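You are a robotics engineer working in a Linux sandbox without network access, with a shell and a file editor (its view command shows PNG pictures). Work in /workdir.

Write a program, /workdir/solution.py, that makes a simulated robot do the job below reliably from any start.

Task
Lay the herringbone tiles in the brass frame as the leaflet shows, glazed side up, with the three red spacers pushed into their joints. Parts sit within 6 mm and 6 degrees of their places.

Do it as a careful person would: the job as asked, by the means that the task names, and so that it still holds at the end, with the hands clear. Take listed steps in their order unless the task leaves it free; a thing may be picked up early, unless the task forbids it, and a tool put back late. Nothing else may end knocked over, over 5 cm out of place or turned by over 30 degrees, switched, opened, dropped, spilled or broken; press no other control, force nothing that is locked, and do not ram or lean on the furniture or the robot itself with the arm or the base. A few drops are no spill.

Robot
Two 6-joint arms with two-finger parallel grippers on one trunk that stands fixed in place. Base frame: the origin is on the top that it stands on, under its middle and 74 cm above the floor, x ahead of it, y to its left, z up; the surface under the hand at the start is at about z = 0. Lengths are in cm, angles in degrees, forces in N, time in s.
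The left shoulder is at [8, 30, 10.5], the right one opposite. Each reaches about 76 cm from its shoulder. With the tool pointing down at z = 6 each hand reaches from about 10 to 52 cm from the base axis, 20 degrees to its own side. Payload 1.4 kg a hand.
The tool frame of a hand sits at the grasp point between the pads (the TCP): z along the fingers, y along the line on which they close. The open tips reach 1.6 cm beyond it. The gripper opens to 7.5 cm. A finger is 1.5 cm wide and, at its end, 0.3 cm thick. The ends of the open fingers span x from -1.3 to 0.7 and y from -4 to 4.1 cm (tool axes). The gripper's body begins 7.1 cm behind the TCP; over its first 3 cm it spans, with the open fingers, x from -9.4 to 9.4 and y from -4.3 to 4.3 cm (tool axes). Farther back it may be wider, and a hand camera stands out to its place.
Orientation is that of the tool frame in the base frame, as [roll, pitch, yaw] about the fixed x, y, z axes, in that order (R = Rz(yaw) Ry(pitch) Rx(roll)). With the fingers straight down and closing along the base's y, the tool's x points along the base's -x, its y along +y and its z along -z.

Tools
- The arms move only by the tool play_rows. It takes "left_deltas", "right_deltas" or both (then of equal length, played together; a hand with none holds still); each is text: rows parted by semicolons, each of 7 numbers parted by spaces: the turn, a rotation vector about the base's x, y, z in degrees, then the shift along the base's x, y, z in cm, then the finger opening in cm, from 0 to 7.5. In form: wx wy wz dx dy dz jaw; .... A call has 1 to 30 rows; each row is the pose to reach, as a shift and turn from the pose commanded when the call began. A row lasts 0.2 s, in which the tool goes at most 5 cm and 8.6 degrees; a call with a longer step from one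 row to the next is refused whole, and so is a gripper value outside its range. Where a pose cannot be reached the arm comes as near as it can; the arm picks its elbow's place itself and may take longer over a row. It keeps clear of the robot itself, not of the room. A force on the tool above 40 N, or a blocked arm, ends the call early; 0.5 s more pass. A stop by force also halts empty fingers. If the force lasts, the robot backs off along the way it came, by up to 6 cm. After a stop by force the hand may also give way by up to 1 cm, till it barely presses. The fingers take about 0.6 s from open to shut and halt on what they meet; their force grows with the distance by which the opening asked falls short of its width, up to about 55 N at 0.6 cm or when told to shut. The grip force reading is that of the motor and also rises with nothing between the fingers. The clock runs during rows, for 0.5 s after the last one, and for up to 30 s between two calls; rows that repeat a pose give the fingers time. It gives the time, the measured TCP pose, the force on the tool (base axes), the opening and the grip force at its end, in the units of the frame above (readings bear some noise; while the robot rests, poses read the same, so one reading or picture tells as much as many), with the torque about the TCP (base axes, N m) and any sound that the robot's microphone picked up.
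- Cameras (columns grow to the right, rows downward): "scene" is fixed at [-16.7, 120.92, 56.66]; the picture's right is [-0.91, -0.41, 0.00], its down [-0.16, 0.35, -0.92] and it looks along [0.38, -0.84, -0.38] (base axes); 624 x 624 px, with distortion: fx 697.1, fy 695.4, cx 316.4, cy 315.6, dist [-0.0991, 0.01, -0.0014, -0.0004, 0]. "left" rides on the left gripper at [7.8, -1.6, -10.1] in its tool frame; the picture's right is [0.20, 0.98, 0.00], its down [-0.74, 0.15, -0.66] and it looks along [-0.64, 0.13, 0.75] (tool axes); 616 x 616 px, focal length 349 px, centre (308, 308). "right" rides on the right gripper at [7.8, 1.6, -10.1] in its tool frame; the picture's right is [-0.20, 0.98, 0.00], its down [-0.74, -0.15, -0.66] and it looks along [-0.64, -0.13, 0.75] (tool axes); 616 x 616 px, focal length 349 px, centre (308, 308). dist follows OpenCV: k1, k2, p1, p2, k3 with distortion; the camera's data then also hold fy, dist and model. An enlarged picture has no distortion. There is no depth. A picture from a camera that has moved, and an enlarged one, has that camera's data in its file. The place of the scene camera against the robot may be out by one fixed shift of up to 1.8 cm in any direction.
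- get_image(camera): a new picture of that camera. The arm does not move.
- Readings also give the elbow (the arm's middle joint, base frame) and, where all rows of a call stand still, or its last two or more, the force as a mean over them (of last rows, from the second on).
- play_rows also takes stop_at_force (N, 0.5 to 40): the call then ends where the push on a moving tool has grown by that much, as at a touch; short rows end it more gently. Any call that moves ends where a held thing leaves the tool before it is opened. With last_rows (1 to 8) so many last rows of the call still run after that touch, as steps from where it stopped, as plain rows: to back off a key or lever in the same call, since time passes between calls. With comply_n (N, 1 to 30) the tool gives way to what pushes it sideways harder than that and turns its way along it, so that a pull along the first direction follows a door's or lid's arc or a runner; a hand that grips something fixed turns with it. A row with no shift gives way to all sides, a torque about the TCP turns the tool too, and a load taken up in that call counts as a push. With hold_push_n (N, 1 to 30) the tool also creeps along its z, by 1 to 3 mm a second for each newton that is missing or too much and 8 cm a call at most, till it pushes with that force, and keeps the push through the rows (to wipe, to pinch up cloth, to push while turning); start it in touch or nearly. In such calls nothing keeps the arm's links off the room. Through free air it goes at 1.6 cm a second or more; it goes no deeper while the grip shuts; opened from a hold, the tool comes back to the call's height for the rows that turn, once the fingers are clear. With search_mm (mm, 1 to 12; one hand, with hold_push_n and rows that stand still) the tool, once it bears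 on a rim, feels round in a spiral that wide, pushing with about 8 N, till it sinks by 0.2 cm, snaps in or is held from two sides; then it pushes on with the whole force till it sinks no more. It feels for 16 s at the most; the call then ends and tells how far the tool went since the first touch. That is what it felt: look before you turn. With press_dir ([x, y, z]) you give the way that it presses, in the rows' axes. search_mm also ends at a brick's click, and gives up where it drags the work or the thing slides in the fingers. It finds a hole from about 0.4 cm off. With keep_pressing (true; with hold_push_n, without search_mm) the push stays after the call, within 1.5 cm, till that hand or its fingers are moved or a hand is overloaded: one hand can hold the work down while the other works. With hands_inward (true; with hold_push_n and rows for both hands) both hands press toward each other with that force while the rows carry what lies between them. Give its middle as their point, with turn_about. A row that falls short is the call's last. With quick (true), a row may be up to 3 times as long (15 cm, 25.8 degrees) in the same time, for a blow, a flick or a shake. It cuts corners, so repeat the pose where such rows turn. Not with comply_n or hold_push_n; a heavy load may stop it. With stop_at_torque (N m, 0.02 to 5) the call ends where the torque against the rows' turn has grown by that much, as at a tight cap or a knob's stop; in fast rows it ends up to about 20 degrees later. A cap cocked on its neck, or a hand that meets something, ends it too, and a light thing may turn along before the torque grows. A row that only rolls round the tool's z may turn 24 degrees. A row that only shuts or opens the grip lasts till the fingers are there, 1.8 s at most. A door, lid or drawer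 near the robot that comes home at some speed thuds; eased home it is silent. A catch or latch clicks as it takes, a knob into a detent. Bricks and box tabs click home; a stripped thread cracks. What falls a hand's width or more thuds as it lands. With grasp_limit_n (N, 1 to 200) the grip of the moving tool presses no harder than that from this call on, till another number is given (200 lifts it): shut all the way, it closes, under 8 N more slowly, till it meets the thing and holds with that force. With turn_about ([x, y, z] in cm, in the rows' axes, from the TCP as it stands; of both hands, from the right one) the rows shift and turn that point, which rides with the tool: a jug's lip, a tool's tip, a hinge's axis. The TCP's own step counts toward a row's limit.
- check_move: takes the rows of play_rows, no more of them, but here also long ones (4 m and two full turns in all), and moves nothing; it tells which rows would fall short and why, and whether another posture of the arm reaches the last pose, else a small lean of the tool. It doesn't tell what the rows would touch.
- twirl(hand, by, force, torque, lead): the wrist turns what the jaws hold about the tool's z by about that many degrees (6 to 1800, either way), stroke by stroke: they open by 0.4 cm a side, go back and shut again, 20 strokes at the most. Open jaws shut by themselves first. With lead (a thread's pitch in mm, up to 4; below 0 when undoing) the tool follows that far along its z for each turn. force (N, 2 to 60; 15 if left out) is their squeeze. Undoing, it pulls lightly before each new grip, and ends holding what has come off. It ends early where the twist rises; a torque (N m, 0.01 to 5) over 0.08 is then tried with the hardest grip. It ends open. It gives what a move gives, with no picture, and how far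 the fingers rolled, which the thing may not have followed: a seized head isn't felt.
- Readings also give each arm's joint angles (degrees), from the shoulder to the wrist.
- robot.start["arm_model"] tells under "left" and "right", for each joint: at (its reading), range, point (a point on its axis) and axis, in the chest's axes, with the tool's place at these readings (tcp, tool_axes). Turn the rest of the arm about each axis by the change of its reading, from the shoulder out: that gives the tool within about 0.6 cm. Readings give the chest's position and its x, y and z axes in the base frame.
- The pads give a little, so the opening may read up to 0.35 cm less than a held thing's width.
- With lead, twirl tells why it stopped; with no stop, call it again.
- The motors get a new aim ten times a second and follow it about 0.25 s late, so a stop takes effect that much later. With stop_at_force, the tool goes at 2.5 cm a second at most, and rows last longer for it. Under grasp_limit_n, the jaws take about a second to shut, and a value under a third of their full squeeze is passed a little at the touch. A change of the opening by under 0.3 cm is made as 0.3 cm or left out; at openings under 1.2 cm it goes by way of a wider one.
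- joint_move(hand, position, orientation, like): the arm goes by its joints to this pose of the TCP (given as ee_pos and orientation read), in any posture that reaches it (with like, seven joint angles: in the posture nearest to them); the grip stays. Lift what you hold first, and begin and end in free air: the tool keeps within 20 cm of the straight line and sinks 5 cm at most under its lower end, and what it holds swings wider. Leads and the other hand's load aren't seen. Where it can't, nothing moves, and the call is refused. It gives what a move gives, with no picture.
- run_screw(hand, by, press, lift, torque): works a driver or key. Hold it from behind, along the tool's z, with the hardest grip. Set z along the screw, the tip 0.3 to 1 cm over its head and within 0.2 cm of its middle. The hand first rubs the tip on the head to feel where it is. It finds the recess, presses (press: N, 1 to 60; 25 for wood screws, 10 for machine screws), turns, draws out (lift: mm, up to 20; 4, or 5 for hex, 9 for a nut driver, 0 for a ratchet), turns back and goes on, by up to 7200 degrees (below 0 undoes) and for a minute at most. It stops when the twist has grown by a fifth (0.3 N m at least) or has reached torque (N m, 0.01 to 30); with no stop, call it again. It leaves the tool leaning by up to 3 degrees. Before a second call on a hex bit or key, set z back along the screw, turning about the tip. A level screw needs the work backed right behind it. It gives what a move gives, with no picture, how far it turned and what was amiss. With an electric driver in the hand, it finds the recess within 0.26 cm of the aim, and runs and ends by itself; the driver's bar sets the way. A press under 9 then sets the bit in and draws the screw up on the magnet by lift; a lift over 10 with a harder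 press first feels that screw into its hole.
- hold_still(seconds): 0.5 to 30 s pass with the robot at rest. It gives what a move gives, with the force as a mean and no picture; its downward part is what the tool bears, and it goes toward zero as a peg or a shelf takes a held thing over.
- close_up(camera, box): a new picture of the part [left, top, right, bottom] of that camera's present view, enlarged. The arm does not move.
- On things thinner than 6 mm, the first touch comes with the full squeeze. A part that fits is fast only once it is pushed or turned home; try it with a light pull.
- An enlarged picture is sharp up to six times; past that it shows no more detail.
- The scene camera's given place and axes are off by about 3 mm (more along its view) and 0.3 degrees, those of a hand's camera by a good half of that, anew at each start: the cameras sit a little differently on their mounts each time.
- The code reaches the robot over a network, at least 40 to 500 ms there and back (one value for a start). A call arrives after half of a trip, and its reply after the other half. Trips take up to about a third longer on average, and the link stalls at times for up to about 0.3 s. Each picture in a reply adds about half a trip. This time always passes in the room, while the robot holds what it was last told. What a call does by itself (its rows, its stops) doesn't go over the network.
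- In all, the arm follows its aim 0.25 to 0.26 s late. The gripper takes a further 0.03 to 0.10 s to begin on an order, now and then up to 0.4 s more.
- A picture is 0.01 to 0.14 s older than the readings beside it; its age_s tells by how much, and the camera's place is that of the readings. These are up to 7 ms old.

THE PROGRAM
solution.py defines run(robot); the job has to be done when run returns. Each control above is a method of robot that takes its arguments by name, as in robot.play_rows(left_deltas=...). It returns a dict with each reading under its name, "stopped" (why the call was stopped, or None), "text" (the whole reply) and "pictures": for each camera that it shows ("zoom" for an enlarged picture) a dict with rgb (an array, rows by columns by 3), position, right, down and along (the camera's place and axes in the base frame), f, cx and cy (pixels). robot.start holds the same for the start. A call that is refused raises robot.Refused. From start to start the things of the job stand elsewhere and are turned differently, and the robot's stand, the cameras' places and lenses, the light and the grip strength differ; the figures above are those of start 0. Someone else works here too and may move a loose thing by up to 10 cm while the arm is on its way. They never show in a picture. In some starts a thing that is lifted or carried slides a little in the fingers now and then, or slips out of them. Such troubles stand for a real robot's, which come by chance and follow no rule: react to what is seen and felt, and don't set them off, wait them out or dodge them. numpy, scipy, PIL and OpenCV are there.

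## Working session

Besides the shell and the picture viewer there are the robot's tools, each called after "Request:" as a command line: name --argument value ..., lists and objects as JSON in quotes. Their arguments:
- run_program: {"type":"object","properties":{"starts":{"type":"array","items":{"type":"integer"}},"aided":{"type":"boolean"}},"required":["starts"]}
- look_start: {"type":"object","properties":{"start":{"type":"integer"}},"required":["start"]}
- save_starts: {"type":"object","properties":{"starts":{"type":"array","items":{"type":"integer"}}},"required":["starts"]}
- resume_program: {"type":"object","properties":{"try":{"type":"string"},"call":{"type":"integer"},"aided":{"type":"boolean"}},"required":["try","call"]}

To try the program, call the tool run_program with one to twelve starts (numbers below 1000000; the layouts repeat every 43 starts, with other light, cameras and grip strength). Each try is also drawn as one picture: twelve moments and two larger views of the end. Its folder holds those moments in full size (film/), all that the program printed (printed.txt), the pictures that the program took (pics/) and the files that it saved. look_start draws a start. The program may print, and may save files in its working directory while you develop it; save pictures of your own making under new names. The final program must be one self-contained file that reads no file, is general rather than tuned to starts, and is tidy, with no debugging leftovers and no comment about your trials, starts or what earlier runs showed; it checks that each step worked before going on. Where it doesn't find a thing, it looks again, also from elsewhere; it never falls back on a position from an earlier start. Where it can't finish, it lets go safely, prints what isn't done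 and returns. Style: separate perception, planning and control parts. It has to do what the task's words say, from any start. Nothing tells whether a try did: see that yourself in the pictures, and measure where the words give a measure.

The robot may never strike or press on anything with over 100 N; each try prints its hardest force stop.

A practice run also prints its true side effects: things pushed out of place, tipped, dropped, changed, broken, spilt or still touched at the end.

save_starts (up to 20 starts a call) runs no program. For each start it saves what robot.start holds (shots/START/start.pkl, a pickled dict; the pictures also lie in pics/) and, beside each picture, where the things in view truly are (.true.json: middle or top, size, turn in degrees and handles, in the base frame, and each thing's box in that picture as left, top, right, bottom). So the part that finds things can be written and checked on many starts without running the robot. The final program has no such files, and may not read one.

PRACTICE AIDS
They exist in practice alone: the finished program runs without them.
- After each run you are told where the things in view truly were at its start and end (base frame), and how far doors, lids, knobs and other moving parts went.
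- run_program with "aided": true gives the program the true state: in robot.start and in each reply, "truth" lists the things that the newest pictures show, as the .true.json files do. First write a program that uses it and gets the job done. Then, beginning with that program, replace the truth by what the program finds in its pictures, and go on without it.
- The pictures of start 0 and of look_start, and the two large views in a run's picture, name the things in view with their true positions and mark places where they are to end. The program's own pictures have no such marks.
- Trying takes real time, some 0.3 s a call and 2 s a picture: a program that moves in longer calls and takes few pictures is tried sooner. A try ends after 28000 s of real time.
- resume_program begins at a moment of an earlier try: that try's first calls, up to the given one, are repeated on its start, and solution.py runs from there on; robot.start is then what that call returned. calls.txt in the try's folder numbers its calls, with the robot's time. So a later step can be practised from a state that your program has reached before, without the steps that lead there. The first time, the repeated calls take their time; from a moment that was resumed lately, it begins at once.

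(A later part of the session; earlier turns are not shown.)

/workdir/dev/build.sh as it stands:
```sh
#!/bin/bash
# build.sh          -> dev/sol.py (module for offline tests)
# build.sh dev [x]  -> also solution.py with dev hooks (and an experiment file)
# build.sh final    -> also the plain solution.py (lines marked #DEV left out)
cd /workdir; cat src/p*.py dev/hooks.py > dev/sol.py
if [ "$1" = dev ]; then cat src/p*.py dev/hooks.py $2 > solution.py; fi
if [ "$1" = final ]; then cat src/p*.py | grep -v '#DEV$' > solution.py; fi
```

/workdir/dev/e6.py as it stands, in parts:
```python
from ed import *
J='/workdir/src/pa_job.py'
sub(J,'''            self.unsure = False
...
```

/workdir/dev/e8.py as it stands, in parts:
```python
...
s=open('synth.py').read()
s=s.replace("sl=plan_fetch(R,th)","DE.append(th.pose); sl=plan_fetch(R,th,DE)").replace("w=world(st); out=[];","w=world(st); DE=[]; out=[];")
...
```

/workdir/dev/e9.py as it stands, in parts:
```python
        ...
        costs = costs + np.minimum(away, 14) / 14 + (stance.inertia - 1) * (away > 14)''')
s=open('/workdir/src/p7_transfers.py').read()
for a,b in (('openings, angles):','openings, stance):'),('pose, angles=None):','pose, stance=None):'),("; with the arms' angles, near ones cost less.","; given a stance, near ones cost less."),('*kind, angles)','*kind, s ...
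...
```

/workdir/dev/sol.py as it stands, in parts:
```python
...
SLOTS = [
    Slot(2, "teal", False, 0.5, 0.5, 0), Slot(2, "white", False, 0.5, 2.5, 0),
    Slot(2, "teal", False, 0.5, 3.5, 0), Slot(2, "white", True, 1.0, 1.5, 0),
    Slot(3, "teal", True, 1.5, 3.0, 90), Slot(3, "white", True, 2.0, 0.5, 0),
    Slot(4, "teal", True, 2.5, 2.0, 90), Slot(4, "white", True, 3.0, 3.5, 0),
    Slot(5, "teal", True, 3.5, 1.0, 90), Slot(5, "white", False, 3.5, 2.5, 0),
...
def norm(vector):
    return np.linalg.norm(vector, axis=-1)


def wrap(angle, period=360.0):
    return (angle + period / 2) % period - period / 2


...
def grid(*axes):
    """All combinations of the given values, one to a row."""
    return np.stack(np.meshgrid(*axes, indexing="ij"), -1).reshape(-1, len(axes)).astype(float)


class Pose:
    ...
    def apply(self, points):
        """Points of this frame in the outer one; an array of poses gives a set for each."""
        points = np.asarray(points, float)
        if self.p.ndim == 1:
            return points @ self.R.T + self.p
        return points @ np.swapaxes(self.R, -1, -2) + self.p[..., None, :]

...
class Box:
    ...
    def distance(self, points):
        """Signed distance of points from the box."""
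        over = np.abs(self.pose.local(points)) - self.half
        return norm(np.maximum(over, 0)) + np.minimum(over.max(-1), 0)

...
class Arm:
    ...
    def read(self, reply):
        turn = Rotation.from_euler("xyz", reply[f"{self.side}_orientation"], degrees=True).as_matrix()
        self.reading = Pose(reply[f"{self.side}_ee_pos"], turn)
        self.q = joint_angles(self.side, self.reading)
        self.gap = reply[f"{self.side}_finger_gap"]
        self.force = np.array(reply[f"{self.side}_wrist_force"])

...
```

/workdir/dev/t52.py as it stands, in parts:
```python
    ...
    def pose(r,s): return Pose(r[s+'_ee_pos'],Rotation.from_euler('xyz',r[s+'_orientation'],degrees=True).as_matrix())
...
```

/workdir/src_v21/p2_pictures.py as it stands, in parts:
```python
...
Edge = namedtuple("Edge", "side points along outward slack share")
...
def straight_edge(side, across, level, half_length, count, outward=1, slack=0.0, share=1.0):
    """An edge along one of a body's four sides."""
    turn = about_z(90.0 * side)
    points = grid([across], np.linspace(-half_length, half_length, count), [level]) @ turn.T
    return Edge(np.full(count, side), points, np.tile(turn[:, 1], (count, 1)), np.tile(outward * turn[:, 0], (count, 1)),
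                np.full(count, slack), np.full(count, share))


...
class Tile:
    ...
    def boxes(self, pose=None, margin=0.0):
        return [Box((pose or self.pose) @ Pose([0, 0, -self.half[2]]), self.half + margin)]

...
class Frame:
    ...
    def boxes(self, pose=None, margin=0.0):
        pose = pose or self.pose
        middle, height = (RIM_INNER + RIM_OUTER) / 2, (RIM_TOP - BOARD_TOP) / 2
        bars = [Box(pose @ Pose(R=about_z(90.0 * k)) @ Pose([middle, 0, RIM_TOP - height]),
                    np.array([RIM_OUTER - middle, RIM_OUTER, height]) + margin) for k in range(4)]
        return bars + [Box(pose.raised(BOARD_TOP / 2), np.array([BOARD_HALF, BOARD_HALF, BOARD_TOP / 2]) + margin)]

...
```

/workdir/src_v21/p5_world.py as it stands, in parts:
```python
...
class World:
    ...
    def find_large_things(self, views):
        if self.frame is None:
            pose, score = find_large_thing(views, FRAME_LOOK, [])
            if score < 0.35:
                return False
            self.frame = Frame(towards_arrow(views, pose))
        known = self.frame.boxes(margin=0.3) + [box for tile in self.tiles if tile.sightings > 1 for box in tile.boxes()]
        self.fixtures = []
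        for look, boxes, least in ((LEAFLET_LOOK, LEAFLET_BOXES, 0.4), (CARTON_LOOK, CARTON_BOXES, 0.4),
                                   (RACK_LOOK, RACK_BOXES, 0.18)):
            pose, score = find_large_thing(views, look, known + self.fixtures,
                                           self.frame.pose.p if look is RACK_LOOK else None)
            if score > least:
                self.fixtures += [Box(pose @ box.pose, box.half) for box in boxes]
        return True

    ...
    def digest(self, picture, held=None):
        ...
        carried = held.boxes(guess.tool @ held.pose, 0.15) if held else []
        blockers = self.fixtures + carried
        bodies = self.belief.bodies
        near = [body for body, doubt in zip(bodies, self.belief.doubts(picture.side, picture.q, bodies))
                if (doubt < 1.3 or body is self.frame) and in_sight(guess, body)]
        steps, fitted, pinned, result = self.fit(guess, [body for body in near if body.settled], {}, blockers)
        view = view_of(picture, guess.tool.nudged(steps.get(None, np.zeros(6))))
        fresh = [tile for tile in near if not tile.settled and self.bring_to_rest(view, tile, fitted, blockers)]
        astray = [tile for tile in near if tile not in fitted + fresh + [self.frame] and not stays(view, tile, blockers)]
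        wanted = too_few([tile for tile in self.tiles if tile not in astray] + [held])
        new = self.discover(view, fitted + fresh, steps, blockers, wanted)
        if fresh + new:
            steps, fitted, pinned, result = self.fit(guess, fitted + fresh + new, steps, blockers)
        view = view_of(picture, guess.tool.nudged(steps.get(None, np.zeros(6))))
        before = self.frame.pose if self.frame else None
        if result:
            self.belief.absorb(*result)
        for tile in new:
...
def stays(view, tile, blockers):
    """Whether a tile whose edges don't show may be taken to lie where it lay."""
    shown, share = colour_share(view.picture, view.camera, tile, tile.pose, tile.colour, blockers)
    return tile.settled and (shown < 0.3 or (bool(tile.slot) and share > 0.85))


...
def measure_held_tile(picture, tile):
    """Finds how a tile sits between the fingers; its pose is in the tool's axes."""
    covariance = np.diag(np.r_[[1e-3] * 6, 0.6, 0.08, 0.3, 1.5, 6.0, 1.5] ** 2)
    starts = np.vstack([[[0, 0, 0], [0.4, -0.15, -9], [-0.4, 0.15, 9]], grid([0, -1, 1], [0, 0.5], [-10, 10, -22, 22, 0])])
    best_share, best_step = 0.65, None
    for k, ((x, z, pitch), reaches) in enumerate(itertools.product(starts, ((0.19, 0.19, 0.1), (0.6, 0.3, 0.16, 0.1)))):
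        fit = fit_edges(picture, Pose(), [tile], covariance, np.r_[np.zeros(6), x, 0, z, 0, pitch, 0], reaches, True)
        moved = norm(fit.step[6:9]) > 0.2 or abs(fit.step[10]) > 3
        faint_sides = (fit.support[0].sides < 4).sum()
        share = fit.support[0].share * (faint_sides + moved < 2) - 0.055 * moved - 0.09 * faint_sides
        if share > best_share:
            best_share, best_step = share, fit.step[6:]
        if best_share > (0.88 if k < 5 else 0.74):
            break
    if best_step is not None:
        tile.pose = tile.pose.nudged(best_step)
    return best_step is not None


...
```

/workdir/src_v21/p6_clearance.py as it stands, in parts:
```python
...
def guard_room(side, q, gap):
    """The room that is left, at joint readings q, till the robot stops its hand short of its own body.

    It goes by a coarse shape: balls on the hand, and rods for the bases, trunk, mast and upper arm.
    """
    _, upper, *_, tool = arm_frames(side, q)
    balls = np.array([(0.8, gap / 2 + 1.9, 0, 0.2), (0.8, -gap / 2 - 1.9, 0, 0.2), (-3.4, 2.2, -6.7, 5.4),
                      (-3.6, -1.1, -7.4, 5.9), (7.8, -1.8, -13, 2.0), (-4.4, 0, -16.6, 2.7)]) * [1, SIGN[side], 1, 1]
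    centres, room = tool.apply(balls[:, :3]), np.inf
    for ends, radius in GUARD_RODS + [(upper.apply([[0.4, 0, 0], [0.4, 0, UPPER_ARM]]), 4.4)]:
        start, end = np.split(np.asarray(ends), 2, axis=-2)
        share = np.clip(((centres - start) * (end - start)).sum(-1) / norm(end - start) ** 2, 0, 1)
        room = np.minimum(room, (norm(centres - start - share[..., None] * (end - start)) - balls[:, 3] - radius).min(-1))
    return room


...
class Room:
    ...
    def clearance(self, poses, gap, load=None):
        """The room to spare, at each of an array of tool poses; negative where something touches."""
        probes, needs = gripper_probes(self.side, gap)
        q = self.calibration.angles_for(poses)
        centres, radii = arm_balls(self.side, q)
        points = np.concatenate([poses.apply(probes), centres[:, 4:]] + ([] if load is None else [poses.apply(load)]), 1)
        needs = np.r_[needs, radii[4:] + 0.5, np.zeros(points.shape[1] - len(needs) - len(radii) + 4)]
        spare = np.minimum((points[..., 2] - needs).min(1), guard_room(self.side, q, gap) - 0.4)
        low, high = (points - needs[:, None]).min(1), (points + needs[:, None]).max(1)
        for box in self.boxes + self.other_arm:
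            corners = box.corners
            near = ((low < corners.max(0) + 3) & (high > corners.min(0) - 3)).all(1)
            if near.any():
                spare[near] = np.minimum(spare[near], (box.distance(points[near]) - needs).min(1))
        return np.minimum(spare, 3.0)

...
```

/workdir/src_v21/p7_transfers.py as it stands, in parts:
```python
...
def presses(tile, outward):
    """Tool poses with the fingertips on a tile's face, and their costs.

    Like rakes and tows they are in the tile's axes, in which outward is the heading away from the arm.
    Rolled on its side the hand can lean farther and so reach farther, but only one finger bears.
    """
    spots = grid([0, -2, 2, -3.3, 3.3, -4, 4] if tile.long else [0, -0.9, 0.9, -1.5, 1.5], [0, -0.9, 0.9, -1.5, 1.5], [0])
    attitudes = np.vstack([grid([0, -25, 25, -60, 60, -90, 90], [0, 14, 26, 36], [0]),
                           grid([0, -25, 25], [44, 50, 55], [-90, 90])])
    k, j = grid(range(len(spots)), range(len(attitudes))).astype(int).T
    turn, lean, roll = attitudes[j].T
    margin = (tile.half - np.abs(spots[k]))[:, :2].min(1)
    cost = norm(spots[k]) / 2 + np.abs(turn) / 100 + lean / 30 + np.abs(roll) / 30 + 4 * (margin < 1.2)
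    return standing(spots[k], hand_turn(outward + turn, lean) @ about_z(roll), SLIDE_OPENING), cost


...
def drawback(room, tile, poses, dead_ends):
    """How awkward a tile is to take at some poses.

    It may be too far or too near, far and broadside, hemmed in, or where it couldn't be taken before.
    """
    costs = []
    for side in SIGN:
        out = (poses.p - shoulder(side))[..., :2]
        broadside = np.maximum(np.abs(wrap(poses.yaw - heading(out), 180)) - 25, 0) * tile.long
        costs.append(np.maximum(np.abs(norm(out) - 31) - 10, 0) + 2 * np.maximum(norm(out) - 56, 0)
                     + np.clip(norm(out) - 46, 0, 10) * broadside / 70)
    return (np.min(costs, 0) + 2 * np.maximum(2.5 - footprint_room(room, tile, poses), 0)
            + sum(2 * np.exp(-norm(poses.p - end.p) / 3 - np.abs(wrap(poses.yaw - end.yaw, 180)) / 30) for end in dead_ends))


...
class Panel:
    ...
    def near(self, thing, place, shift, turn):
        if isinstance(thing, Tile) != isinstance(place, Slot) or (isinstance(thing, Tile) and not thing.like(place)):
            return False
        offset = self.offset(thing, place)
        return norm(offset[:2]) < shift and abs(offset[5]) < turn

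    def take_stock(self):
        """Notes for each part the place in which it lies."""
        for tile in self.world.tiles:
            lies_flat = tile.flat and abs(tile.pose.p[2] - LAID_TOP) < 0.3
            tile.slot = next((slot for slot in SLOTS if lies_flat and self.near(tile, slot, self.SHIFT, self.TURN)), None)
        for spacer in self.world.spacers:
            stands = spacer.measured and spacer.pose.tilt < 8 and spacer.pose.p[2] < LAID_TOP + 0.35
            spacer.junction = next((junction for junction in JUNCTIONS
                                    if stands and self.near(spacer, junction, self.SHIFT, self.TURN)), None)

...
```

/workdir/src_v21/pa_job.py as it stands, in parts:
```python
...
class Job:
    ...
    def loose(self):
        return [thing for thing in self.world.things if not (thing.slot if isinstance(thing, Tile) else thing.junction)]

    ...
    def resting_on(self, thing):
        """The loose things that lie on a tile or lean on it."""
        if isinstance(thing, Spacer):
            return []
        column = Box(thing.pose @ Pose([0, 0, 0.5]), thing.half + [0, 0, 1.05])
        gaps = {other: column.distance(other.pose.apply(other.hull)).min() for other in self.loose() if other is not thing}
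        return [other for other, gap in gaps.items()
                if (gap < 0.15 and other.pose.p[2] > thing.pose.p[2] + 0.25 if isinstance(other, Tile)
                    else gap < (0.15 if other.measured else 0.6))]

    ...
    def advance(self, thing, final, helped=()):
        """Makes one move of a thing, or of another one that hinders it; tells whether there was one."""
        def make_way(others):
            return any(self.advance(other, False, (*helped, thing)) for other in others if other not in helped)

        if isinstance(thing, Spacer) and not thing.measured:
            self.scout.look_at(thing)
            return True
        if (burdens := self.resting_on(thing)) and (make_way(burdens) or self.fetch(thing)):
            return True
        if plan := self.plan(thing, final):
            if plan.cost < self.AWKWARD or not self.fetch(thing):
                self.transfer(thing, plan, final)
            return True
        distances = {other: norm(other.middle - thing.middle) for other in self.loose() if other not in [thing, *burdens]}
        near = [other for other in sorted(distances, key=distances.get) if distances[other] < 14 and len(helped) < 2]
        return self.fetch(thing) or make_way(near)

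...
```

```bash
cd /workdir/dev && cat > tidy1.py <<'EOF'
def sub(f, a, b):
    p='/workdir/src/'+f; s=open(p).read(); assert s.count(a)==1,(f,a,s.count(a)); open(p,'w').write(s.replace(a,b))
sub('p2_pictures.py','''    return Edge(np.full(count, side), points, np.tile(turn[:, 1], (count, 1)), np.tile(outward * turn[:, 0], (count, 1)),
                np.full(count, slack), np.full(count, share))''','''    return Edge(np.full(count, side), points, np.tile(turn[:, 1], (count, 1)),
                np.tile(outward * turn[:, 0], (count, 1)), np.full(count, slack), np.full(count, share))''')
sub('p5_world.py','''        known = self.frame.boxes(margin=0.3) + [box for tile in self.tiles if tile.sightings > 1 for box in tile.boxes()]''',
'''        known = (self.frame.boxes(margin=0.3)
                 + [box for tile in self.tiles if tile.sightings > 1 for box in tile.boxes()])''')
sub('p5_world.py','''        astray = [tile for tile in near if tile not in fitted + fresh + [self.frame] and not stays(view, tile, blockers)]''',
'''        astray = [tile for tile in near
                  if tile not in fitted + fresh + [self.frame] and not stays(view, tile, blockers)]''')
sub('p5_world.py','''    starts = np.vstack([[[0, 0, 0], [0.4, -0.15, -9], [-0.4, 0.15, 9]], grid([0, -1, 1], [0, 0.5], [-10, 10, -22, 22, 0])])''',
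'''    starts = np.vstack([[[0, 0, 0], [0.4, -0.15, -9], [-0.4, 0.15, 9]],
                        grid([0, -1, 1], [0, 0.5], [-10, 10, -22, 22, 0])])''')
sub('p6_clearance.py','''        room = np.minimum(room, (norm(centres - start - share[..., None] * (end - start)) - balls[:, 3] - radius).min(-1))''',
'''        distances = norm(centres - start - share[..., None] * (end - start))
        room = np.minimum(room, (distances - balls[:, 3] - radius).min(-1))''')
sub('p6_clearance.py','''        points = np.concatenate([poses.apply(probes), centres[:, 4:]] + ([] if load is None else [poses.apply(load)]), 1)''',
'''        carried = [] if load is None else [poses.apply(load)]
        points = np.concatenate([poses.apply(probes), centres[:, 4:], *carried], 1)''')
sub('p7_transfers.py','''    spots = grid([0, -2, 2, -3.3, 3.3, -4, 4] if tile.long else [0, -0.9, 0.9, -1.5, 1.5], [0, -0.9, 0.9, -1.5, 1.5], [0])''',
'''    across = [0, -0.9, 0.9, -1.5, 1.5]
    spots = grid([0, -2, 2, -3.3, 3.3, -4, 4] if tile.long else across, across, [0])''')
sub('p7_transfers.py','''            + sum(2 * np.exp(-norm(poses.p - end.p) / 3 - np.abs(wrap(poses.yaw - end.yaw, 180)) / 30) for end in dead_ends))''',
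'''            + sum(2 * np.exp(-norm(poses.p - end.p) / 3 - np.abs(wrap(poses.yaw - end.yaw, 180)) / 30)
                  for end in dead_ends))''')
sub('p7_transfers.py','''            tile.slot = next((slot for slot in SLOTS if lies_flat and self.near(tile, slot, self.SHIFT, self.TURN)), None)''',
'''            tile.slot = next((slot for slot in SLOTS
                              if lies_flat and self.near(tile, slot, self.SHIFT, self.TURN)), None)''')
sub('pa_job.py','''        gaps = {other: column.distance(other.pose.apply(other.hull)).min() for other in self.loose() if other is not thing}''',
'''        gaps = {other: column.distance(other.pose.apply(other.hull)).min()
                for other in self.loose() if other is not thing}''')
sub('pa_job.py','''        distances = {other: norm(other.middle - thing.middle) for other in self.loose() if other not in [thing, *burdens]}''',
'''        distances = {other: norm(other.middle - thing.middle)
                     for other in self.loose() if other not in [thing, *burdens]}''')
EOF
python tidy1.py && sed -n 265,285p ../src/p7_transfers.py && sed -n 405,480p ../src/p7_transfers.py && sed -n 1,60p ../src/p5_world.py
```

```text
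def presses(tile, outward):
    """Tool poses with the fingertips on a tile's face, and their costs.

    Like rakes and tows they are in the tile's axes, in which outward is the heading away from the arm.
    Rolled on its side the hand can lean farther and so reach farther, but only one finger bears.
    """
    across = [0, -0.9, 0.9, -1.5, 1.5]
    spots = grid([0, -2, 2, -3.3, 3.3, -4, 4] if tile.long else across, across, [0])
    attitudes = np.vstack([grid([0, -25, 25, -60, 60, -90, 90], [0, 14, 26, 36], [0]),
                           grid([0, -25, 25], [44, 50, 55], [-90, 90])])
    k, j = grid(range(len(spots)), range(len(attitudes))).astype(int).T
    turn, lean, roll = attitudes[j].T
    margin = (tile.half - np.abs(spots[k]))[:, :2].min(1)
    cost = norm(spots[k]) / 2 + np.abs(turn) / 100 + lean / 30 + np.abs(roll) / 30 + 4 * (margin < 1.2)
    return standing(spots[k], hand_turn(outward + turn, lean) @ about_z(roll), SLIDE_OPENING), cost


def rakes(tile, outward, course, aside):
    """Tool poses with the fingertips behind a tile that is to go on a course, and their costs.

    def nominal(self, place):
        return self.world.frame.pose @ cell_pose(place.row, place.column, LAID_TOP, place.yaw)

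    @staticmethod
    def outline(place):
        """The points of a part that have to pass between its neighbours."""
        if isinstance(place, Junction):
            return np.vstack([grid([0], [-0.9, -0.6, 0.6, 0.9], [-0.4]), grid([0.6, 0.9], [0], [-0.4])])
        return Tile(place.colour, place.long, None).edges().points[1::3] * [1, 1, 0] - UP * 0.6

    def goal(self, place):
        """A part's pose, set midway between its neighbours as they lie."""
        laid = {tile.slot: tile for tile in self.world.tiles if tile.slot}
        boxes = [box for slot in SLOTS if slot != place
                 for box in (laid.get(slot) or Tile(slot.colour, slot.long, self.nominal(slot))).boxes()]
        return centred(self.nominal(place), self.outline(place), boxes + self.world.frame.boxes()[:4])

    def goals(self, place):
        """The poses that a part's symmetry makes equal to its goal."""
        period = 360 if isinstance(place, Junction) else 180 if place.long else 90
        goal = self.goal(place)
        return [goal @ Pose(R=about_z(yaw)) for yaw in np.arange(0.0, 360, period)]

    def goal_like(self, place, pose):
        """The one of a place's equal goals that is turned most like a pose."""
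        return min(self.goals(place), key=lambda goal: norm(goal.step_to(pose)[3:]))

    def offset(self, thing, place):
        """The step from a place to a part, in the place's axes."""
        nominal = self.nominal(place)
        return Pose().step_to(nominal.inverse @ (thing.aligned(nominal) if isinstance(thing, Tile) else thing.pose))

    def near(self, thing, place, shift, turn):
        if isinstance(thing, Tile) != isinstance(place, Slot) or (isinstance(thing, Tile) and not thing.like(place)):
            return False
        offset = self.offset(thing, place)
        return norm(offset[:2]) < shift and abs(offset[5]) < turn

    def take_stock(self):
        """Notes for each part the place in which it lies."""
        for tile in self.world.tiles:
            lies_flat = tile.flat and abs(tile.pose.p[2] - LAID_TOP) < 0.3
            tile.slot = next((slot for slot in SLOTS
                              if lies_flat and self.near(tile, slot, self.SHIFT, self.TURN)), None)
        for spacer in self.world.spacers:
            stands = spacer.measured and spacer.pose.tilt < 8 and spacer.pose.p[2] < LAID_TOP + 0.35
            spacer.junction = next((junction for junction in JUNCTIONS
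                                    if stands and self.near(spacer, junction, self.SHIFT, self.TURN)), None)

    def empty(self, places):
        """The empty ones of some places in the leaflet's order, save that those put off come later."""
        taken = [tile.slot for tile in self.world.tiles] + [spacer.junction for spacer in self.world.spacers]
        return sorted((place for place in places if place not in taken),
                      key=lambda place: (isinstance(place, Junction), self.put_off[place] // 3))

    def misfit(self, tile, slot):
        """How far a tile's edges stand out into the joints round a place; a turn counts even where there is room."""
        step = Pose().step_to(self.goal(slot).inverse @ tile.aligned(self.nominal(slot)))
        return max(*(np.abs(step[:2]) + np.radians(abs(step[5])) * tile.half[1::-1]), 0.075 * abs(step[5]))

    def hindrances(self, place):
        """The laid tiles that leave a place too little room, and would not once set straight."""
        points = self.goal(place).apply(self.outline(place))
        least, gains = 0.085 if isinstance(place, Junction) else 0.15, {}
        for tile in self.world.tiles:
            gap = tile.boxes()[0].distance(points).min()
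            if tile.slot and gap < least:
                gains[tile] = tile.boxes(self.goal(tile.slot))[0].distance(points).min() - gap
        return [tile for tile in sorted(gains, key=gains.get, reverse=True) if gains[tile] > 0.05]

    def over_frame(self, thing):
        local = self.world.frame.pose.local(thing.pose.apply(thing.hull))
        return np.abs(local[:, :2]).max(1).min() < RIM_OUTER + 0.6

# ======================================================================================
# Perception: the map of the table
# ======================================================================================

View = namedtuple("View", "picture tool camera")
ARROW_CORNERS = np.vstack([grid([10.6], [-2.9, 2.9], [BOARD_TOP]), grid([13.0], [-1.0, 1.0], [BOARD_TOP])])
TABLE_CELLS = grid(np.arange(-9, 67, 3.0), np.arange(-75, 76, 3.0), [1.0])
TABLE_CELLS = TABLE_CELLS[norm(np.abs(TABLE_CELLS[:, :2]) - shoulder("left")[:2]) < 64]

# The bench, from the frame's middle; the wall behind it, and other people's work on either side.
BENCH = Box(Pose([-1, 0, 0]), (42, 60, 50))
SURROUNDINGS = [Box(Pose([52, 0, 30]), (10, 100, 30))] + [Box(Pose([0, y, 20]), (60, 10, 20)) for y in (-89, 89)]


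class World:
    """Everything that the pictures have shown so far."""
    SAME_TILE = 22.0

    def __init__(self):
        self.belief = Belief()
        self.frame = None
        self.fixtures, self.spacers, self.decoys = [], [], []
        self.surveyed = False
        self.unseen = np.ones(len(TABLE_CELLS), bool)
        self.lost_at = None
        self.failures, self.guard_stops = [], 0

    @property
    def tiles(self):
        return [body for body in self.belief.bodies if isinstance(body, Tile)]

    @property
    def things(self):
        return self.tiles + self.spacers

    def obstacles(self, without=()):
        things = [thing for thing in self.belief.bodies + self.spacers if thing not in without]
        around = [Box(box.pose.shifted(self.middle), box.half) for box in SURROUNDINGS]
        return self.fixtures + around + [box for thing in things for box in thing.boxes()]

    @property
    def middle(self):
        return self.frame.pose.p if self.frame else np.array([35.0, 0.0, 0.0])

    @property
    def bench(self):
        return Box(BENCH.pose.shifted(self.middle), BENCH.half)

    @property
    def floor(self):
        """The low fixed things on which a part may lie."""
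        boxes = self.fixtures + (self.frame.boxes() if self.frame else [])
        return [box for box in boxes if box.corners[:, 2].max() < 4]

    @property
    def board(self):
        return self.frame.boxes()[-1:] if self.frame else []

    def ground(self, point):
```

```bash
cd /workdir && dev/build.sh final && awk 'length>120' solution.py | wc -l && python -c "
import ast,importlib.util
s=importlib.util.spec_from_file_location('s','/workdir/solution.py'); m=importlib.util.module_from_spec(s); s.loader.exec_module(m); print('ok',m.run)" && python dev/unused.py && cp solution.py final_v1.py && rm -rf __pycache__ && md5sum solution.py
```

```text
0
ok <function run at 0x7ffb6758e660>
unused local edges fine 666
74938f33a555c5ac1ff2829aa6d2ce37  solution.py
```

Request:
run_program --starts '[1001,2002,3003,4004,5005,6006]'

```text
start 1001: the program ran to its end; ended at 1527 s after 963 calls; force stops 0; side effects: none; picture: runs/030_start1001/film.png
truly, at the start (base frame, cm): long teal tile middle [17.6, 17.3, 0.6], turned -129.0 degrees; long teal tile middle [34.5, 29.7, 0.6], turned 165.0 degrees; long teal tile middle [20.8, 28.6, 0.6], turned 20.0 degrees; square teal tile middle [35.8, 20.4, 0.6], turned 158.0 degrees; square teal tile middle [64.6, 20.8, 0.6], turned -156.0 degrees; long white tile middle [29.9, -25.5, 0.6], turned 32.0 degrees; long white tile middle [41.0, -43.4, 0.6], turned -152.0 degrees; long white tile middle [27.4, -44.8, 0.6], turned -153.0 degrees; square white tile middle [41.4, -27.8, 0.6], turned -146.0 degrees; square white tile middle [15.9, -14.7, 0.6], turned 78.0 degrees; red tile spacer middle [27.9, 13.5, 1.4], turned -3.0 degrees; red tile spacer middle [44.3, 26.2, 1.2], turned 82.0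 degrees; red tile spacer middle [31.4, 41.9, 1.2], turned -155.0 degrees; thinset carton middle [67.0, 41.0, 7.0], turned -82.0 degrees; leaflet middle [63.1, -6.5, 13.3], turned -87.0 degrees
truly, at the end (base frame, cm): long teal tile middle [32.5, -4.9, 1.8], turned -89.0 degrees; long teal tile middle [37.6, -10.2, 1.8], turned 90.0 degrees; long teal tile middle [27.4, 0.1, 1.8], turned -90.0 degrees; square teal tile middle [42.8, 2.5, 1.8], turned 180.0 degrees; square teal tile middle [42.6, -12.5, 1.8], turned -1.0 degrees; long white tile middle [30.1, -12.6, 1.8], turned 0.0 degrees; long white tile middle [35.1, 2.6, 1.8], turned 180.0 degrees; long white tile middle [40.3, -2.6, 1.8], turned 179.0 degrees; square white tile middle [42.7, -7.6, 1.8], turned -90.0 degrees; square white tile middle [27.4, -7.5, 1.8], turned 0.0 degrees; red tile spacer middle [40.2, 0.0, 3.0], turned -2.0 degrees; red tile spacer middle [30.0, -10.1, 3.0], turned -1.0 degrees; red tile spacer middle [35.1, -5.1, 3.0], turned -91.0 degrees; toe kick clip middle [14.6, 79.9, 1.2], turned -84.0 degrees
Done: the ten tiles are laid and the three spacers are in their joints.

start 2002: the program ran to its end; ended at 1101 s after 729 calls; force stops 0; side effects: none; picture: runs/030_start2002/film.png
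truly, at the start (base frame, cm): long teal tile middle [32.4, -7.4, 0.6], turned 29.0 degrees; long teal tile middle [12.2, -0.3, 0.6], turned 17.0 degrees; long teal tile middle [18.1, 19.9, 0.6], turned -138.0 degrees; square teal tile middle [38.6, 4.1, 0.6], turned 6.0 degrees; square teal tile middle [34.8, 15.3, 0.6], turned 175.0 degrees; long white tile middle [36.2, -51.1, 0.6], turned -73.0 degrees; long white tile middle [4.3, -60.4, 0.6], turned 108.0 degrees; long white tile middle [24.2, -65.7, 0.6], turned -159.0 degrees; square white tile middle [18.3, -26.9, 0.6], turned -96.0 degrees; square white tile middle [25.5, -44.0, 0.6], turned 121.0 degrees; red tile spacer middle [51.2, -22.8, 1.2], turned -143.0 degrees; red tile spacer middle [32.3, 2.9, 1.4], turned -115.0 degrees; red tile spacer middle [37.7, -31.1, 2.7], turned -162.0 degrees; leaflet middle [63.3, -32.0, 13.3], turned -90.0 degrees; thinset carton middle [67.0, 21.0, 7.0], turned -82.0 degrees
truly, at the end (base frame, cm): long teal tile middle [37.6, -30.1, 1.8], turned 91.0 degrees; long teal tile middle [32.5, -25.0, 1.8], turned 91.0 degrees; long teal tile middle [27.5, -19.9, 1.8], turned -90.0 degrees; square teal tile middle [42.7, -17.4, 1.8], turned 1.0 degrees; square teal tile middle [42.6, -32.6, 1.8], turned 90.0 degrees; long white tile middle [40.2, -22.5, 1.8], turned -1.0 degrees; long white tile middle [30.1, -32.7, 1.8], turned -180.0 degrees; long white tile middle [35.1, -17.4, 1.8], turned 0.0 degrees; square white tile middle [27.4, -27.5, 1.8], turned -2.0 degrees; square white tile middle [42.6, -27.6, 1.8], turned 91.0 degrees; red tile spacer middle [29.9, -30.2, 3.0], turned 1.0 degrees; red tile spacer middle [35.0, -25.0, 3.0], turned -91.0 degrees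; red tile spacer middle [40.2, -20.0, 3.0], turned -1.0 degrees; toe kick clip middle [5.1, 60.0, 1.2], turned -90.0 degrees
Done: the ten tiles are laid and the three spacers are in their joints.

start 3003: the program ran to its end; ended at 977 s after 809 calls; force stops 0; side effects: none; picture: runs/030_start3003/film.png
truly, at the start (base frame, cm): long teal tile middle [51.1, 65.2, 0.6], turned 80.0 degrees; long teal tile middle [29.0, 63.5, 0.6], turned 60.0 degrees; long teal tile middle [15.2, 38.9, 0.6], turned 11.0 degrees; square teal tile middle [34.2, 41.0, 0.6], turned -9.0 degrees; square teal tile middle [62.0, 52.2, 0.6], turned -4.0 degrees; long white tile middle [24.9, 2.6, 0.6], turned -1.0 degrees; long white tile middle [11.8, 13.2, 0.6], turned 169.0 degrees; long white tile middle [15.0, -6.4, 0.6], turned -172.0 degrees; square white tile middle [39.7, 6.9, 0.6], turned 130.0 degrees; square white tile middle [40.0, -10.2, 0.6], turned -136.0 degrees; red tile spacer middle [21.6, 63.3, 1.2], turned -78.0 degrees; red tile spacer middle [26.2, 52.1, 1.2], turned 77.0 degrees; red tile spacer middle [56.5, 63.7, 1.2], turned 119.0 degrees
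truly, at the end (base frame, cm): long teal tile middle [27.5, 29.8, 1.8], turned 91.0 degrees; long teal tile middle [37.5, 19.9, 1.8], turned -90.0 degrees; long teal tile middle [32.5, 25.0, 1.8], turned 90.0 degrees; square teal tile middle [42.7, 32.7, 1.8], turned 0.0 degrees; square teal tile middle [42.5, 17.3, 1.8], turned 0.0 degrees; long white tile middle [40.1, 27.6, 1.8], turned -1.0 degrees; long white tile middle [30.0, 17.3, 1.8], turned 179.0 degrees; long white tile middle [35.0, 32.7, 1.8], turned -180.0 degrees; square white tile middle [27.4, 22.4, 1.8], turned 90.0 degrees; square white tile middle [42.5, 22.3, 1.8], turned 180.0 degrees; red tile spacer middle [35.0, 25.2, 3.0], turned -90.0 degrees; red tile spacer middle [40.1, 30.2, 3.0], turned 0.0 degrees; red tile spacer middle [29.9, 19.9, 3.0], turned -1.0 degrees
Done: the ten tiles are laid and the three spacers are in their joints.

start 4004: the program ran to its end; ended at 1004 s after 733 calls; force stops 0; side effects: none; picture: runs/030_start4004/film.png
truly, at the start (base frame, cm): long teal tile middle [27.8, 31.5, 0.6], turned 71.0 degrees; long teal tile middle [11.8, 45.5, 0.6], turned 171.0 degrees; long teal tile middle [32.5, 47.2, 0.6], turned 58.0 degrees; square teal tile middle [38.2, 21.2, 0.6], turned -107.0 degrees; square teal tile middle [39.6, 33.7, 0.6], turned 51.0 degrees; long white tile middle [27.6, -36.3, 0.6], turned 84.0 degrees; long white tile middle [45.0, -36.5, 0.6], turned 76.0 degrees; square white tile middle [29.8, -16.3, 0.6], turned 89.0 degrees; square white tile middle [37.8, -12.1, 0.6], turned -56.0 degrees; red tile spacer middle [16.6, 46.3, 2.5], turned 29.0 degrees; red tile spacer middle [53.1, 28.6, 1.4], turned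 -153.0 degrees; red tile spacer middle [43.7, 6.0, 2.7], turned 165.0 degrees; leaflet middle [63.5, -6.8, 13.3], turned -91.0 degrees; thinset carton middle [67.0, 51.0, 7.0], turned -82.0 degrees
truly, at the end (base frame, cm): long teal tile middle [37.7, -0.1, 1.8], turned 92.0 degrees; long teal tile middle [27.5, 10.0, 1.8], turned 90.0 degrees; long teal tile middle [32.5, 5.0, 1.8], turned -90.0 degrees; square teal tile middle [42.8, -2.7, 1.8], turned -180.0 degrees; square teal tile middle [42.7, 12.6, 1.8], turned 0.0 degrees; long white tile middle [40.2, 7.5, 1.8], turned -1.0 degrees; long white tile middle [35.0, 12.6, 1.8], turned -179.0 degrees; long white tile middle [30.1, -2.7, 1.8], turned -1.0 degrees; square white tile middle [42.6, 2.4, 1.8], turned 0.0 degrees; square white tile middle [27.3, 2.5, 1.8], turned 2.0 degrees; red tile spacer middle [35.1, 5.0, 3.0], turned -89.0 degrees; red tile spacer middle [29.9, -0.1, 3.0], turned -3.0 degrees; red tile spacer middle [40.1, 10.1, 3.0], turned -1.0 degrees
Done: the ten tiles are laid and the three spacers are in their joints.

start 5005: the program ran to its end; ended at 900 s after 687 calls; force stops 0; side effects: none; picture: runs/030_start5005/film.png
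truly, at the start (base frame, cm): long teal tile middle [16.4, -9.6, 0.6], turned -152.0 degrees; long teal tile middle [51.3, 15.8, 0.6], turned 93.0 degrees; long teal tile middle [8.4, 9.5, 0.6], turned -85.0 degrees; square teal tile middle [42.3, -5.3, 0.6], turned 103.0 degrees; square teal tile middle [40.1, 18.2, 0.6], turned -137.0 degrees; long white tile middle [33.1, -64.4, 0.6], turned 125.0 degrees; long white tile middle [25.9, -49.1, 0.6], turned 17.0 degrees; long white tile middle [40.5, -43.7, 0.6], turned -42.0 degrees; square white tile middle [16.0, -42.3, 0.6], turned -8.0 degrees; square white tile middle [11.5, -55.8, 0.6], turned -7.0 degrees; red tile spacer middle [26.1, 16.8, 1.4], turned -75.0 degrees; red tile spacer middle [59.0, 7.8, 1.2], turned 173.0 degrees; red tile spacer middle [36.5, -2.2, 1.2], turned 124.0 degrees; leaflet middle [59.2, -42.1, 13.3], turned -93.0 degrees; thinset carton middle [67.0, 21.0, 7.0], turned -82.0 degrees; toe kick clip middle [14.6, 59.9, 1.2], turned -84.0 degrees
truly, at the end (base frame, cm): long teal tile middle [37.6, -30.1, 1.8], turned -90.0 degrees; long teal tile middle [27.4, -19.8, 1.8], turned 90.0 degrees; long teal tile middle [32.4, -25.0, 1.8], turned -90.0 degrees; square teal tile middle [42.7, -17.3, 1.8], turned 90.0 degrees; square teal tile middle [42.6, -32.5, 1.8], turned -90.0 degrees; long white tile middle [30.0, -32.7, 1.8], turned 180.0 degrees; long white tile middle [40.2, -22.4, 1.8], turned 1.0 degrees; long white tile middle [35.0, -17.4, 1.8], turned 1.0 degrees; square white tile middle [42.7, -27.4, 1.8], turned 90.0 degrees; square white tile middle [27.3, -27.4, 1.8], turned 1.0 degrees; red tile spacer middle [35.1, -25.0, 3.0], turned -90.0 degrees; red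 tile spacer middle [29.9, -30.1, 3.0], turned 0.0 degrees; red tile spacer middle [40.1, -19.8, 3.0], turned 1.0 degrees; toe kick clip middle [5.1, 60.0, 1.2], turned -90.0 degrees
Done: the ten tiles are laid and the three spacers are in their joints.

start 6006: the program ran to its end; ended at 1012 s after 750 calls; force stops 0; side effects: none; picture: runs/030_start6006/film.png
truly, at the start (base frame, cm): long teal tile middle [35.8, 21.0, 0.6], turned 174.0 degrees; long teal tile middle [48.4, 44.3, 0.6], turned 68.0 degrees; long teal tile middle [16.3, 34.2, 0.6], turned 99.0 degrees; square teal tile middle [54.8, 22.4, 0.6], turned 88.0 degrees; square teal tile middle [23.4, 46.4, 0.6], turned 16.0 degrees; long white tile middle [20.8, -18.7, 0.6], turned -97.0 degrees; long white tile middle [34.9, -19.8, 0.6], turned -179.0 degrees; long white tile middle [31.5, -36.3, 0.6], turned -39.0 degrees; square white tile middle [38.4, -11.4, 0.6], turned -157.0 degrees; square white tile middle [43.8, -28.0, 0.6], turned 41.0 degrees; red tile spacer middle [53.2, 36.6, 1.4], turned 37.0 degrees; red tile spacer middle [42.2, 43.1, 1.2], turned -177.0 degrees; red tile spacer middle [42.1, 20.3, 1.4], turned -61.0 degrees; leaflet middle [61.7, -4.0, 13.3], turned -90.0 degrees; thinset carton middle [67.0, 51.0, 7.0], turned -82.0 degrees
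truly, at the end (base frame, cm): long teal tile middle [32.3, 5.0, 1.8], turned 90.0 degrees; long teal tile middle [37.5, -0.1, 1.8], turned -89.0 degrees; long teal tile middle [27.4, 10.1, 1.8], turned -91.0 degrees; square teal tile middle [42.7, -2.5, 1.8], turned 92.0 degrees; square teal tile middle [42.8, 12.6, 1.8], turned -90.0 degrees; long white tile middle [40.0, 7.5, 1.8], turned -1.0 degrees; long white tile middle [35.2, 12.7, 1.8], turned -180.0 degrees; long white tile middle [30.0, -2.7, 1.8], turned 0.0 degrees; square white tile middle [27.3, 2.5, 1.8], turned -90.0 degrees; square white tile middle [42.7, 2.4, 1.8], turned 90.0 degrees; red tile spacer middle [34.9, 5.1, 3.0], turned -91.0 degrees; red tile spacer middle [29.8, -0.1, 3.0], turned -1.0 degrees; red tile spacer middle [40.2, 10.0, 3.0], turned -2.0 degrees
Done: the ten tiles are laid and the three spacers are in their joints.
```

Request:
run_program --starts '[7007,8008,9009,10010,11011,12012]'

```text
start 7007: the program ran to its end; ended at 761 s after 664 calls; force stops 0; side effects: none; picture: runs/031_start7007/film.png
truly, at the start (base frame, cm): long teal tile middle [28.5, 54.7, 0.6], turned -47.0 degrees; long teal tile middle [46.4, 68.0, 0.6], turned -154.0 degrees; long teal tile middle [20.1, 40.2, 0.6], turned -105.0 degrees; square teal tile middle [16.3, 67.5, 0.6], turned -122.0 degrees; square teal tile middle [44.1, 56.3, 0.6], turned 98.0 degrees; long white tile middle [29.7, -4.0, 0.6], turned -33.0 degrees; long white tile middle [11.4, -0.3, 0.6], turned -63.0 degrees; long white tile middle [32.4, 8.5, 0.6], turned -15.0 degrees; square white tile middle [41.7, -3.6, 0.6], turned 77.0 degrees; square white tile middle [43.4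, 4.6, 0.6], turned -66.0 degrees; red tile spacer middle [43.2, 50.5, 1.4], turned 2.0 degrees; red tile spacer middle [22.0, 50.5, 1.2], turned -117.0 degrees; red tile spacer middle [53.5, 62.9, 1.2], turned 118.0 degrees
truly, at the end (base frame, cm): long teal tile middle [32.5, 25.0, 1.8], turned -90.0 degrees; long teal tile middle [27.5, 30.0, 1.8], turned 91.0 degrees; long teal tile middle [37.6, 19.9, 1.8], turned -90.0 degrees; square teal tile middle [42.5, 17.3, 1.8], turned 90.0 degrees; square teal tile middle [42.7, 32.7, 1.8], turned 90.0 degrees; long white tile middle [40.1, 27.6, 1.8], turned -1.0 degrees; long white tile middle [35.0, 32.7, 1.8], turned 1.0 degrees; long white tile middle [30.0, 17.4, 1.8], turned 0.0 degrees; square white tile middle [27.3, 22.5, 1.8], turned -1.0 degrees; square white tile middle [42.8, 22.4, 1.8], turned -90.0 degrees; red tile spacer middle [40.1, 30.2, 3.0], turned -1.0 degrees; red tile spacer middle [29.8, 20.0, 3.0], turned -1.0 degrees; red tile spacer middle [35.0, 25.1, 3.0], turned -90.0 degrees
Done: the ten tiles are laid and the three spacers are in their joints.

start 8008: the program ran to its end; ended at 2524 s after 1462 calls; force stops 0; side effects: none; picture: runs/031_start8008/film.png
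truly, at the start (base frame, cm): long teal tile middle [21.8, 40.5, 0.6], turned 9.0 degrees; long teal tile middle [35.8, 32.4, 0.6], turned 175.0 degrees; long teal tile middle [42.3, 57.6, 0.6], turned -50.0 degrees; square teal tile middle [12.2, 13.5, 0.6], turned -95.0 degrees; long white tile middle [31.0, -5.1, 0.6], turned 81.0 degrees; long white tile middle [21.4, -16.5, 0.6], turned -3.0 degrees; long white tile middle [41.8, -2.4, 0.6], turned -3.0 degrees; square white tile middle [10.1, 1.3, 0.6], turned 85.0 degrees; square white tile middle [31.5, -22.8, 0.6], turned 15.0 degrees; red tile spacer middle [38.4, 15.2, 2.7], turned -27.0 degrees; red tile spacer middle [37.4, 55.9, 1.4], turned 111.0 degrees; red tile spacer middle [34.3, 38.9, 1.2], turned 145.0 degrees; toe kick clip middle [14.6, 99.9, 1.2], turned -84.0 degrees; toe kick clip middle [5.1, 100.0, 1.2], turned -90.0 degrees
truly, at the end (base frame, cm): long teal tile middle [32.4, 15.0, 1.8], turned -91.0 degrees; long teal tile middle [37.5, 9.8, 1.8], turned 89.0 degrees; long teal tile middle [27.5, 20.0, 1.8], turned -90.0 degrees; square teal tile middle [42.8, 22.7, 1.8], turned -90.0 degrees; square teal tile middle [42.5, 7.3, 1.8], turned -89.0 degrees; long white tile middle [40.2, 17.5, 1.8], turned 179.0 degrees; long white tile middle [29.9, 7.2, 1.8], turned 1.0 degrees; long white tile middle [34.9, 22.7, 1.8], turned 0.0 degrees; square white tile middle [42.7, 12.4, 1.8], turned 178.0 degrees; square white tile middle [27.2, 12.4, 1.8], turned 0.0 degrees; red tile spacer middle [40.3, 20.1, 3.0], turned 0.0 degrees; red tile spacer middle [29.8, 9.8, 3.0], turned 1.0 degrees; red tile spacer middle [35.0, 15.0, 3.0], turned -91.0 degrees
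Done: the ten tiles are laid and the three spacers are in their joints.

start 9009: the program ran to its end; ended at 1249 s after 1059 calls; force stops 0; side effects: none; picture: runs/031_start9009/film.png
truly, at the start (base frame, cm): long teal tile middle [37.8, 2.3, 0.6], turned 153.0 degrees; long teal tile middle [17.3, -2.4, 0.6], turned 3.0 degrees; long teal tile middle [16.1, 17.7, 0.6], turned 74.0 degrees; square teal tile middle [59.6, -2.4, 0.6], turned -132.0 degrees; square teal tile middle [41.0, 11.1, 0.6], turned -178.0 degrees; long white tile middle [9.3, -48.5, 0.6], turned -120.0 degrees; long white tile middle [28.3, -55.9, 0.6], turned 14.0 degrees; long white tile middle [18.6, -65.8, 0.6], turned -10.0 degrees; square white tile middle [45.4, -44.0, 0.6], turned 131.0 degrees; square white tile middle [42.2, -57.8, 0.6], turned -168.0 degrees; red tile spacer middle [37.5, 21.0, 1.4], turned 119.0 degrees; red tile spacer middle [52.5, 7.6, 1.4], turned -54.0 degrees; red tile spacer middle [34.5, -25.8, 2.7], turned 128.0 degrees; leaflet middle [64.1, -30.1, 13.3], turned -88.0 degrees; thinset carton middle [67.0, 21.0, 7.0], turned -82.0 degrees; toe kick clip middle [14.6, 59.9, 1.2], turned -84.0 degrees
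truly, at the end (base frame, cm): long teal tile middle [32.4, -25.0, 1.8], turned 90.0 degrees; long teal tile middle [37.5, -30.1, 1.8], turned 89.0 degrees; long teal tile middle [27.3, -19.9, 1.8], turned 90.0 degrees; square teal tile middle [42.7, -32.5, 1.8], turned 180.0 degrees; square teal tile middle [42.6, -17.3, 1.8], turned -2.0 degrees; long white tile middle [40.2, -22.3, 1.8], turned -3.0 degrees; long white tile middle [34.9, -17.2, 1.8], turned 1.0 degrees; long white tile middle [29.9, -32.6, 1.8], turned 0.0 degrees; square white tile middle [42.6, -27.4, 1.8], turned -180.0 degrees; square white tile middle [27.3, -27.5, 1.8], turned 179.0 degrees; red tile spacer middle [29.8, -30.0, 3.0], turned 0.0 degrees; red tile spacer middle [35.0, -24.6, 3.0], turned -93.0 degrees; red tile spacer middle [40.0, -19.7, 3.0], turned -2.0 degrees; toe kick clip middle [14.6, 59.9, 1.2], turned -84.0 degrees; toe kick clip middle [5.1, 60.0, 1.2], turned -90.0 degrees
Done: the ten tiles are laid and the three spacers are in their joints.

start 10010: the program ran to its end; ended at 1577 s after 917 calls; force stops 0; side effects: none; picture: runs/031_start10010/film.png
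truly, at the start (base frame, cm): long teal tile middle [30.9, 15.5, 0.6], turned 112.0 degrees; long teal tile middle [11.1, 6.6, 0.6], turned -96.0 degrees; long teal tile middle [42.3, 39.6, 0.6], turned -140.0 degrees; square teal tile middle [42.9, 27.8, 0.6], turned 78.0 degrees; square teal tile middle [70.1, 14.6, 0.6], turned 162.0 degrees; long white tile middle [20.6, -42.4, 0.6], turned -102.0 degrees; long white tile middle [41.3, -25.7, 0.6], turned 75.0 degrees; long white tile middle [40.6, -50.2, 0.6], turned 164.0 degrees; square white tile middle [16.9, -4.5, 0.6], turned -115.0 degrees; square white tile middle [37.7, -39.2, 0.6], turned 69.0 degrees; red tile spacer middle [20.5, 34.6, 1.4], turned -76.0 degrees; red tile spacer middle [36.7, -2.1, 2.7], turned 4.0 degrees; red tile spacer middle [19.8, 2.4, 1.2], turned 32.0 degrees; leaflet middle [64.6, -17.7, 13.3], turned -91.0 degrees; thinset carton middle [67.0, 41.0, 7.0], turned -82.0 degrees
truly, at the end (base frame, cm): long teal tile middle [32.4, -5.1, 1.8], turned 91.0 degrees; long teal tile middle [37.6, -10.1, 1.8], turned -90.0 degrees; long teal tile middle [27.4, 0.0, 1.8], turned 90.0 degrees; square teal tile middle [42.8, 2.6, 1.8], turned 90.0 degrees; square teal tile middle [42.6, -12.6, 1.8], turned -177.0 degrees; long white tile middle [35.1, 2.5, 1.8], turned 0.0 degrees; long white tile middle [40.1, -2.5, 1.8], turned 0.0 degrees; long white tile middle [30.1, -12.8, 1.8], turned 180.0 degrees; square white tile middle [42.7, -7.6, 1.8], turned 179.0 degrees; square white tile middle [27.4, -7.6, 1.8], turned 90.0 degrees; red tile spacer middle [35.0, -5.0, 3.0], turned -90.0 degrees; red tile spacer middle [30.0, -10.2, 3.0], turned -1.0 degrees; red tile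 spacer middle [40.2, 0.0, 3.0], turned 0.0 degrees; toe kick clip middle [14.6, 79.9, 1.2], turned -84.0 degrees; toe kick clip middle [5.1, 80.0, 1.2], turned -90.0 degrees
Done: the ten tiles are laid and the three spacers are in their joints.

start 11011: the program ran to its end; ended at 984 s after 834 calls; force stops 0; side effects: none; picture: runs/031_start11011/film.png
truly, at the start (base frame, cm): long teal tile middle [36.8, 18.4, 0.6], turned -59.0 degrees; long teal tile middle [25.0, -2.2, 0.6], turned -1.0 degrees; long teal tile middle [16.7, 13.2, 0.6], turned 101.0 degrees; square teal tile middle [40.6, -2.4, 0.6], turned -62.0 degrees; square teal tile middle [41.7, 6.0, 0.6], turned -164.0 degrees; long white tile middle [30.3, -42.9, 0.6], turned -145.0 degrees; long white tile middle [30.8, -73.6, 0.6], turned 159.0 degrees; long white tile middle [41.2, -59.2, 0.6], turned 118.0 degrees; square white tile middle [13.6, -54.1, 0.6], turned -24.0 degrees; square white tile middle [16.3, -37.7, 0.6], turned -85.0 degrees; red tile spacer middle [36.2, -10.6, 1.4], turned -159.0 degrees; red tile spacer middle [32.3, 6.6, 1.2], turned -179.0 degrees; red tile spacer middle [17.7, 4.7, 1.2], turned 155.0 degrees; leaflet middle [63.3, -39.1, 13.3], turned -90.0 degrees; thinset carton middle [67.0, 21.0, 7.0], turned -82.0 degrees; toe kick clip middle [14.6, 59.9, 1.2], turned -84.0 degrees
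truly, at the end (base frame, cm): long teal tile middle [27.4, -19.7, 1.8], turned -89.0 degrees; long teal tile middle [37.5, -30.1, 1.8], turned 89.0 degrees; long teal tile middle [32.6, -24.8, 1.8], turned 91.0 degrees; square teal tile middle [42.7, -17.3, 1.8], turned -89.0 degrees; square teal tile middle [42.4, -32.5, 1.8], turned 180.0 degrees; long white tile middle [40.2, -22.5, 1.8], turned -180.0 degrees; long white tile middle [29.9, -32.7, 1.8], turned -179.0 degrees; long white tile middle [35.0, -17.4, 1.8], turned -180.0 degrees; square white tile middle [42.7, -27.4, 1.8], turned -91.0 degrees; square white tile middle [27.4, -27.4, 1.8], turned -90.0 degrees; red tile spacer middle [40.1, -19.9, 3.0], turned 0.0 degrees; red tile spacer middle [35.1, -25.0, 3.0], turned -90.0 degrees; red tile spacer middle [30.1, -29.9, 3.0], turned 0.0 degrees; toe kick clip middle [14.6, 59.9, 1.2], turned -84.0 degrees
Done: the ten tiles are laid and the three spacers are in their joints.

start 12012: the program ran to its end; ended at 973 s after 620 calls; force stops 0; side effects: none; picture: runs/031_start12012/film.png
truly, at the start (base frame, cm): long teal tile middle [1.0, 11.8, 0.6], turned -18.0 degrees; long teal tile middle [19.8, 32.6, 0.6], turned -46.0 degrees; long teal tile middle [-4.5, 21.5, 0.6], turned -172.0 degrees; square teal tile middle [18.4, 20.9, 0.6], turned -145.0 degrees; long white tile middle [-0.6, -16.2, 0.6], turned -107.0 degrees; long white tile middle [13.7, -17.6, 0.6], turned -9.0 degrees; long white tile middle [24.0, -42.3, 0.6], turned -150.0 degrees; square white tile middle [27.1, -30.9, 0.6], turned 36.0 degrees; square white tile middle [30.9, -16.5, 0.6], turned 52.0 degrees; red tile spacer middle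 [40.4, 31.6, 1.4], turned -5.0 degrees; red tile spacer middle [13.2, 4.1, 2.7], turned 176.0 degrees; red tile spacer middle [24.3, 1.0, 2.7], turned -45.0 degrees; thinset carton middle [52.0, 46.0, 7.0], turned -82.0 degrees; leaflet middle [49.1, 0.3, 13.3], turned -94.0 degrees
truly, at the end (base frame, cm): long teal tile middle [17.5, -0.1, 1.8], turned 90.0 degrees; long teal tile middle [22.6, -5.1, 1.8], turned -90.0 degrees; long teal tile middle [12.4, 5.1, 1.8], turned -89.0 degrees; square teal tile middle [27.6, -7.5, 1.8], turned 178.0 degrees; square teal tile middle [27.7, 7.6, 1.8], turned -3.0 degrees; long white tile middle [15.0, -7.7, 1.8], turned 179.0 degrees; long white tile middle [19.8, 7.6, 1.8], turned -179.0 degrees; long white tile middle [25.2, 2.6, 1.8], turned -180.0 degrees; square white tile middle [12.4, -2.5, 1.8], turned 180.0 degrees; square white tile middle [27.7, -2.6, 1.8], turned 90.0 degrees; red tile spacer middle [15.0, -5.1, 3.0], turned -1.0 degrees; red tile spacer middle [24.9, 5.1, 3.0], turned 3.0 degrees; red tile spacer middle [20.1, 0.0, 3.0], turned -91.0 degrees; thinset carton middle [52.0, 46.0, 7.0], turned -82.0 degrees
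Done: the ten tiles are laid and the three spacers are in their joints.
```

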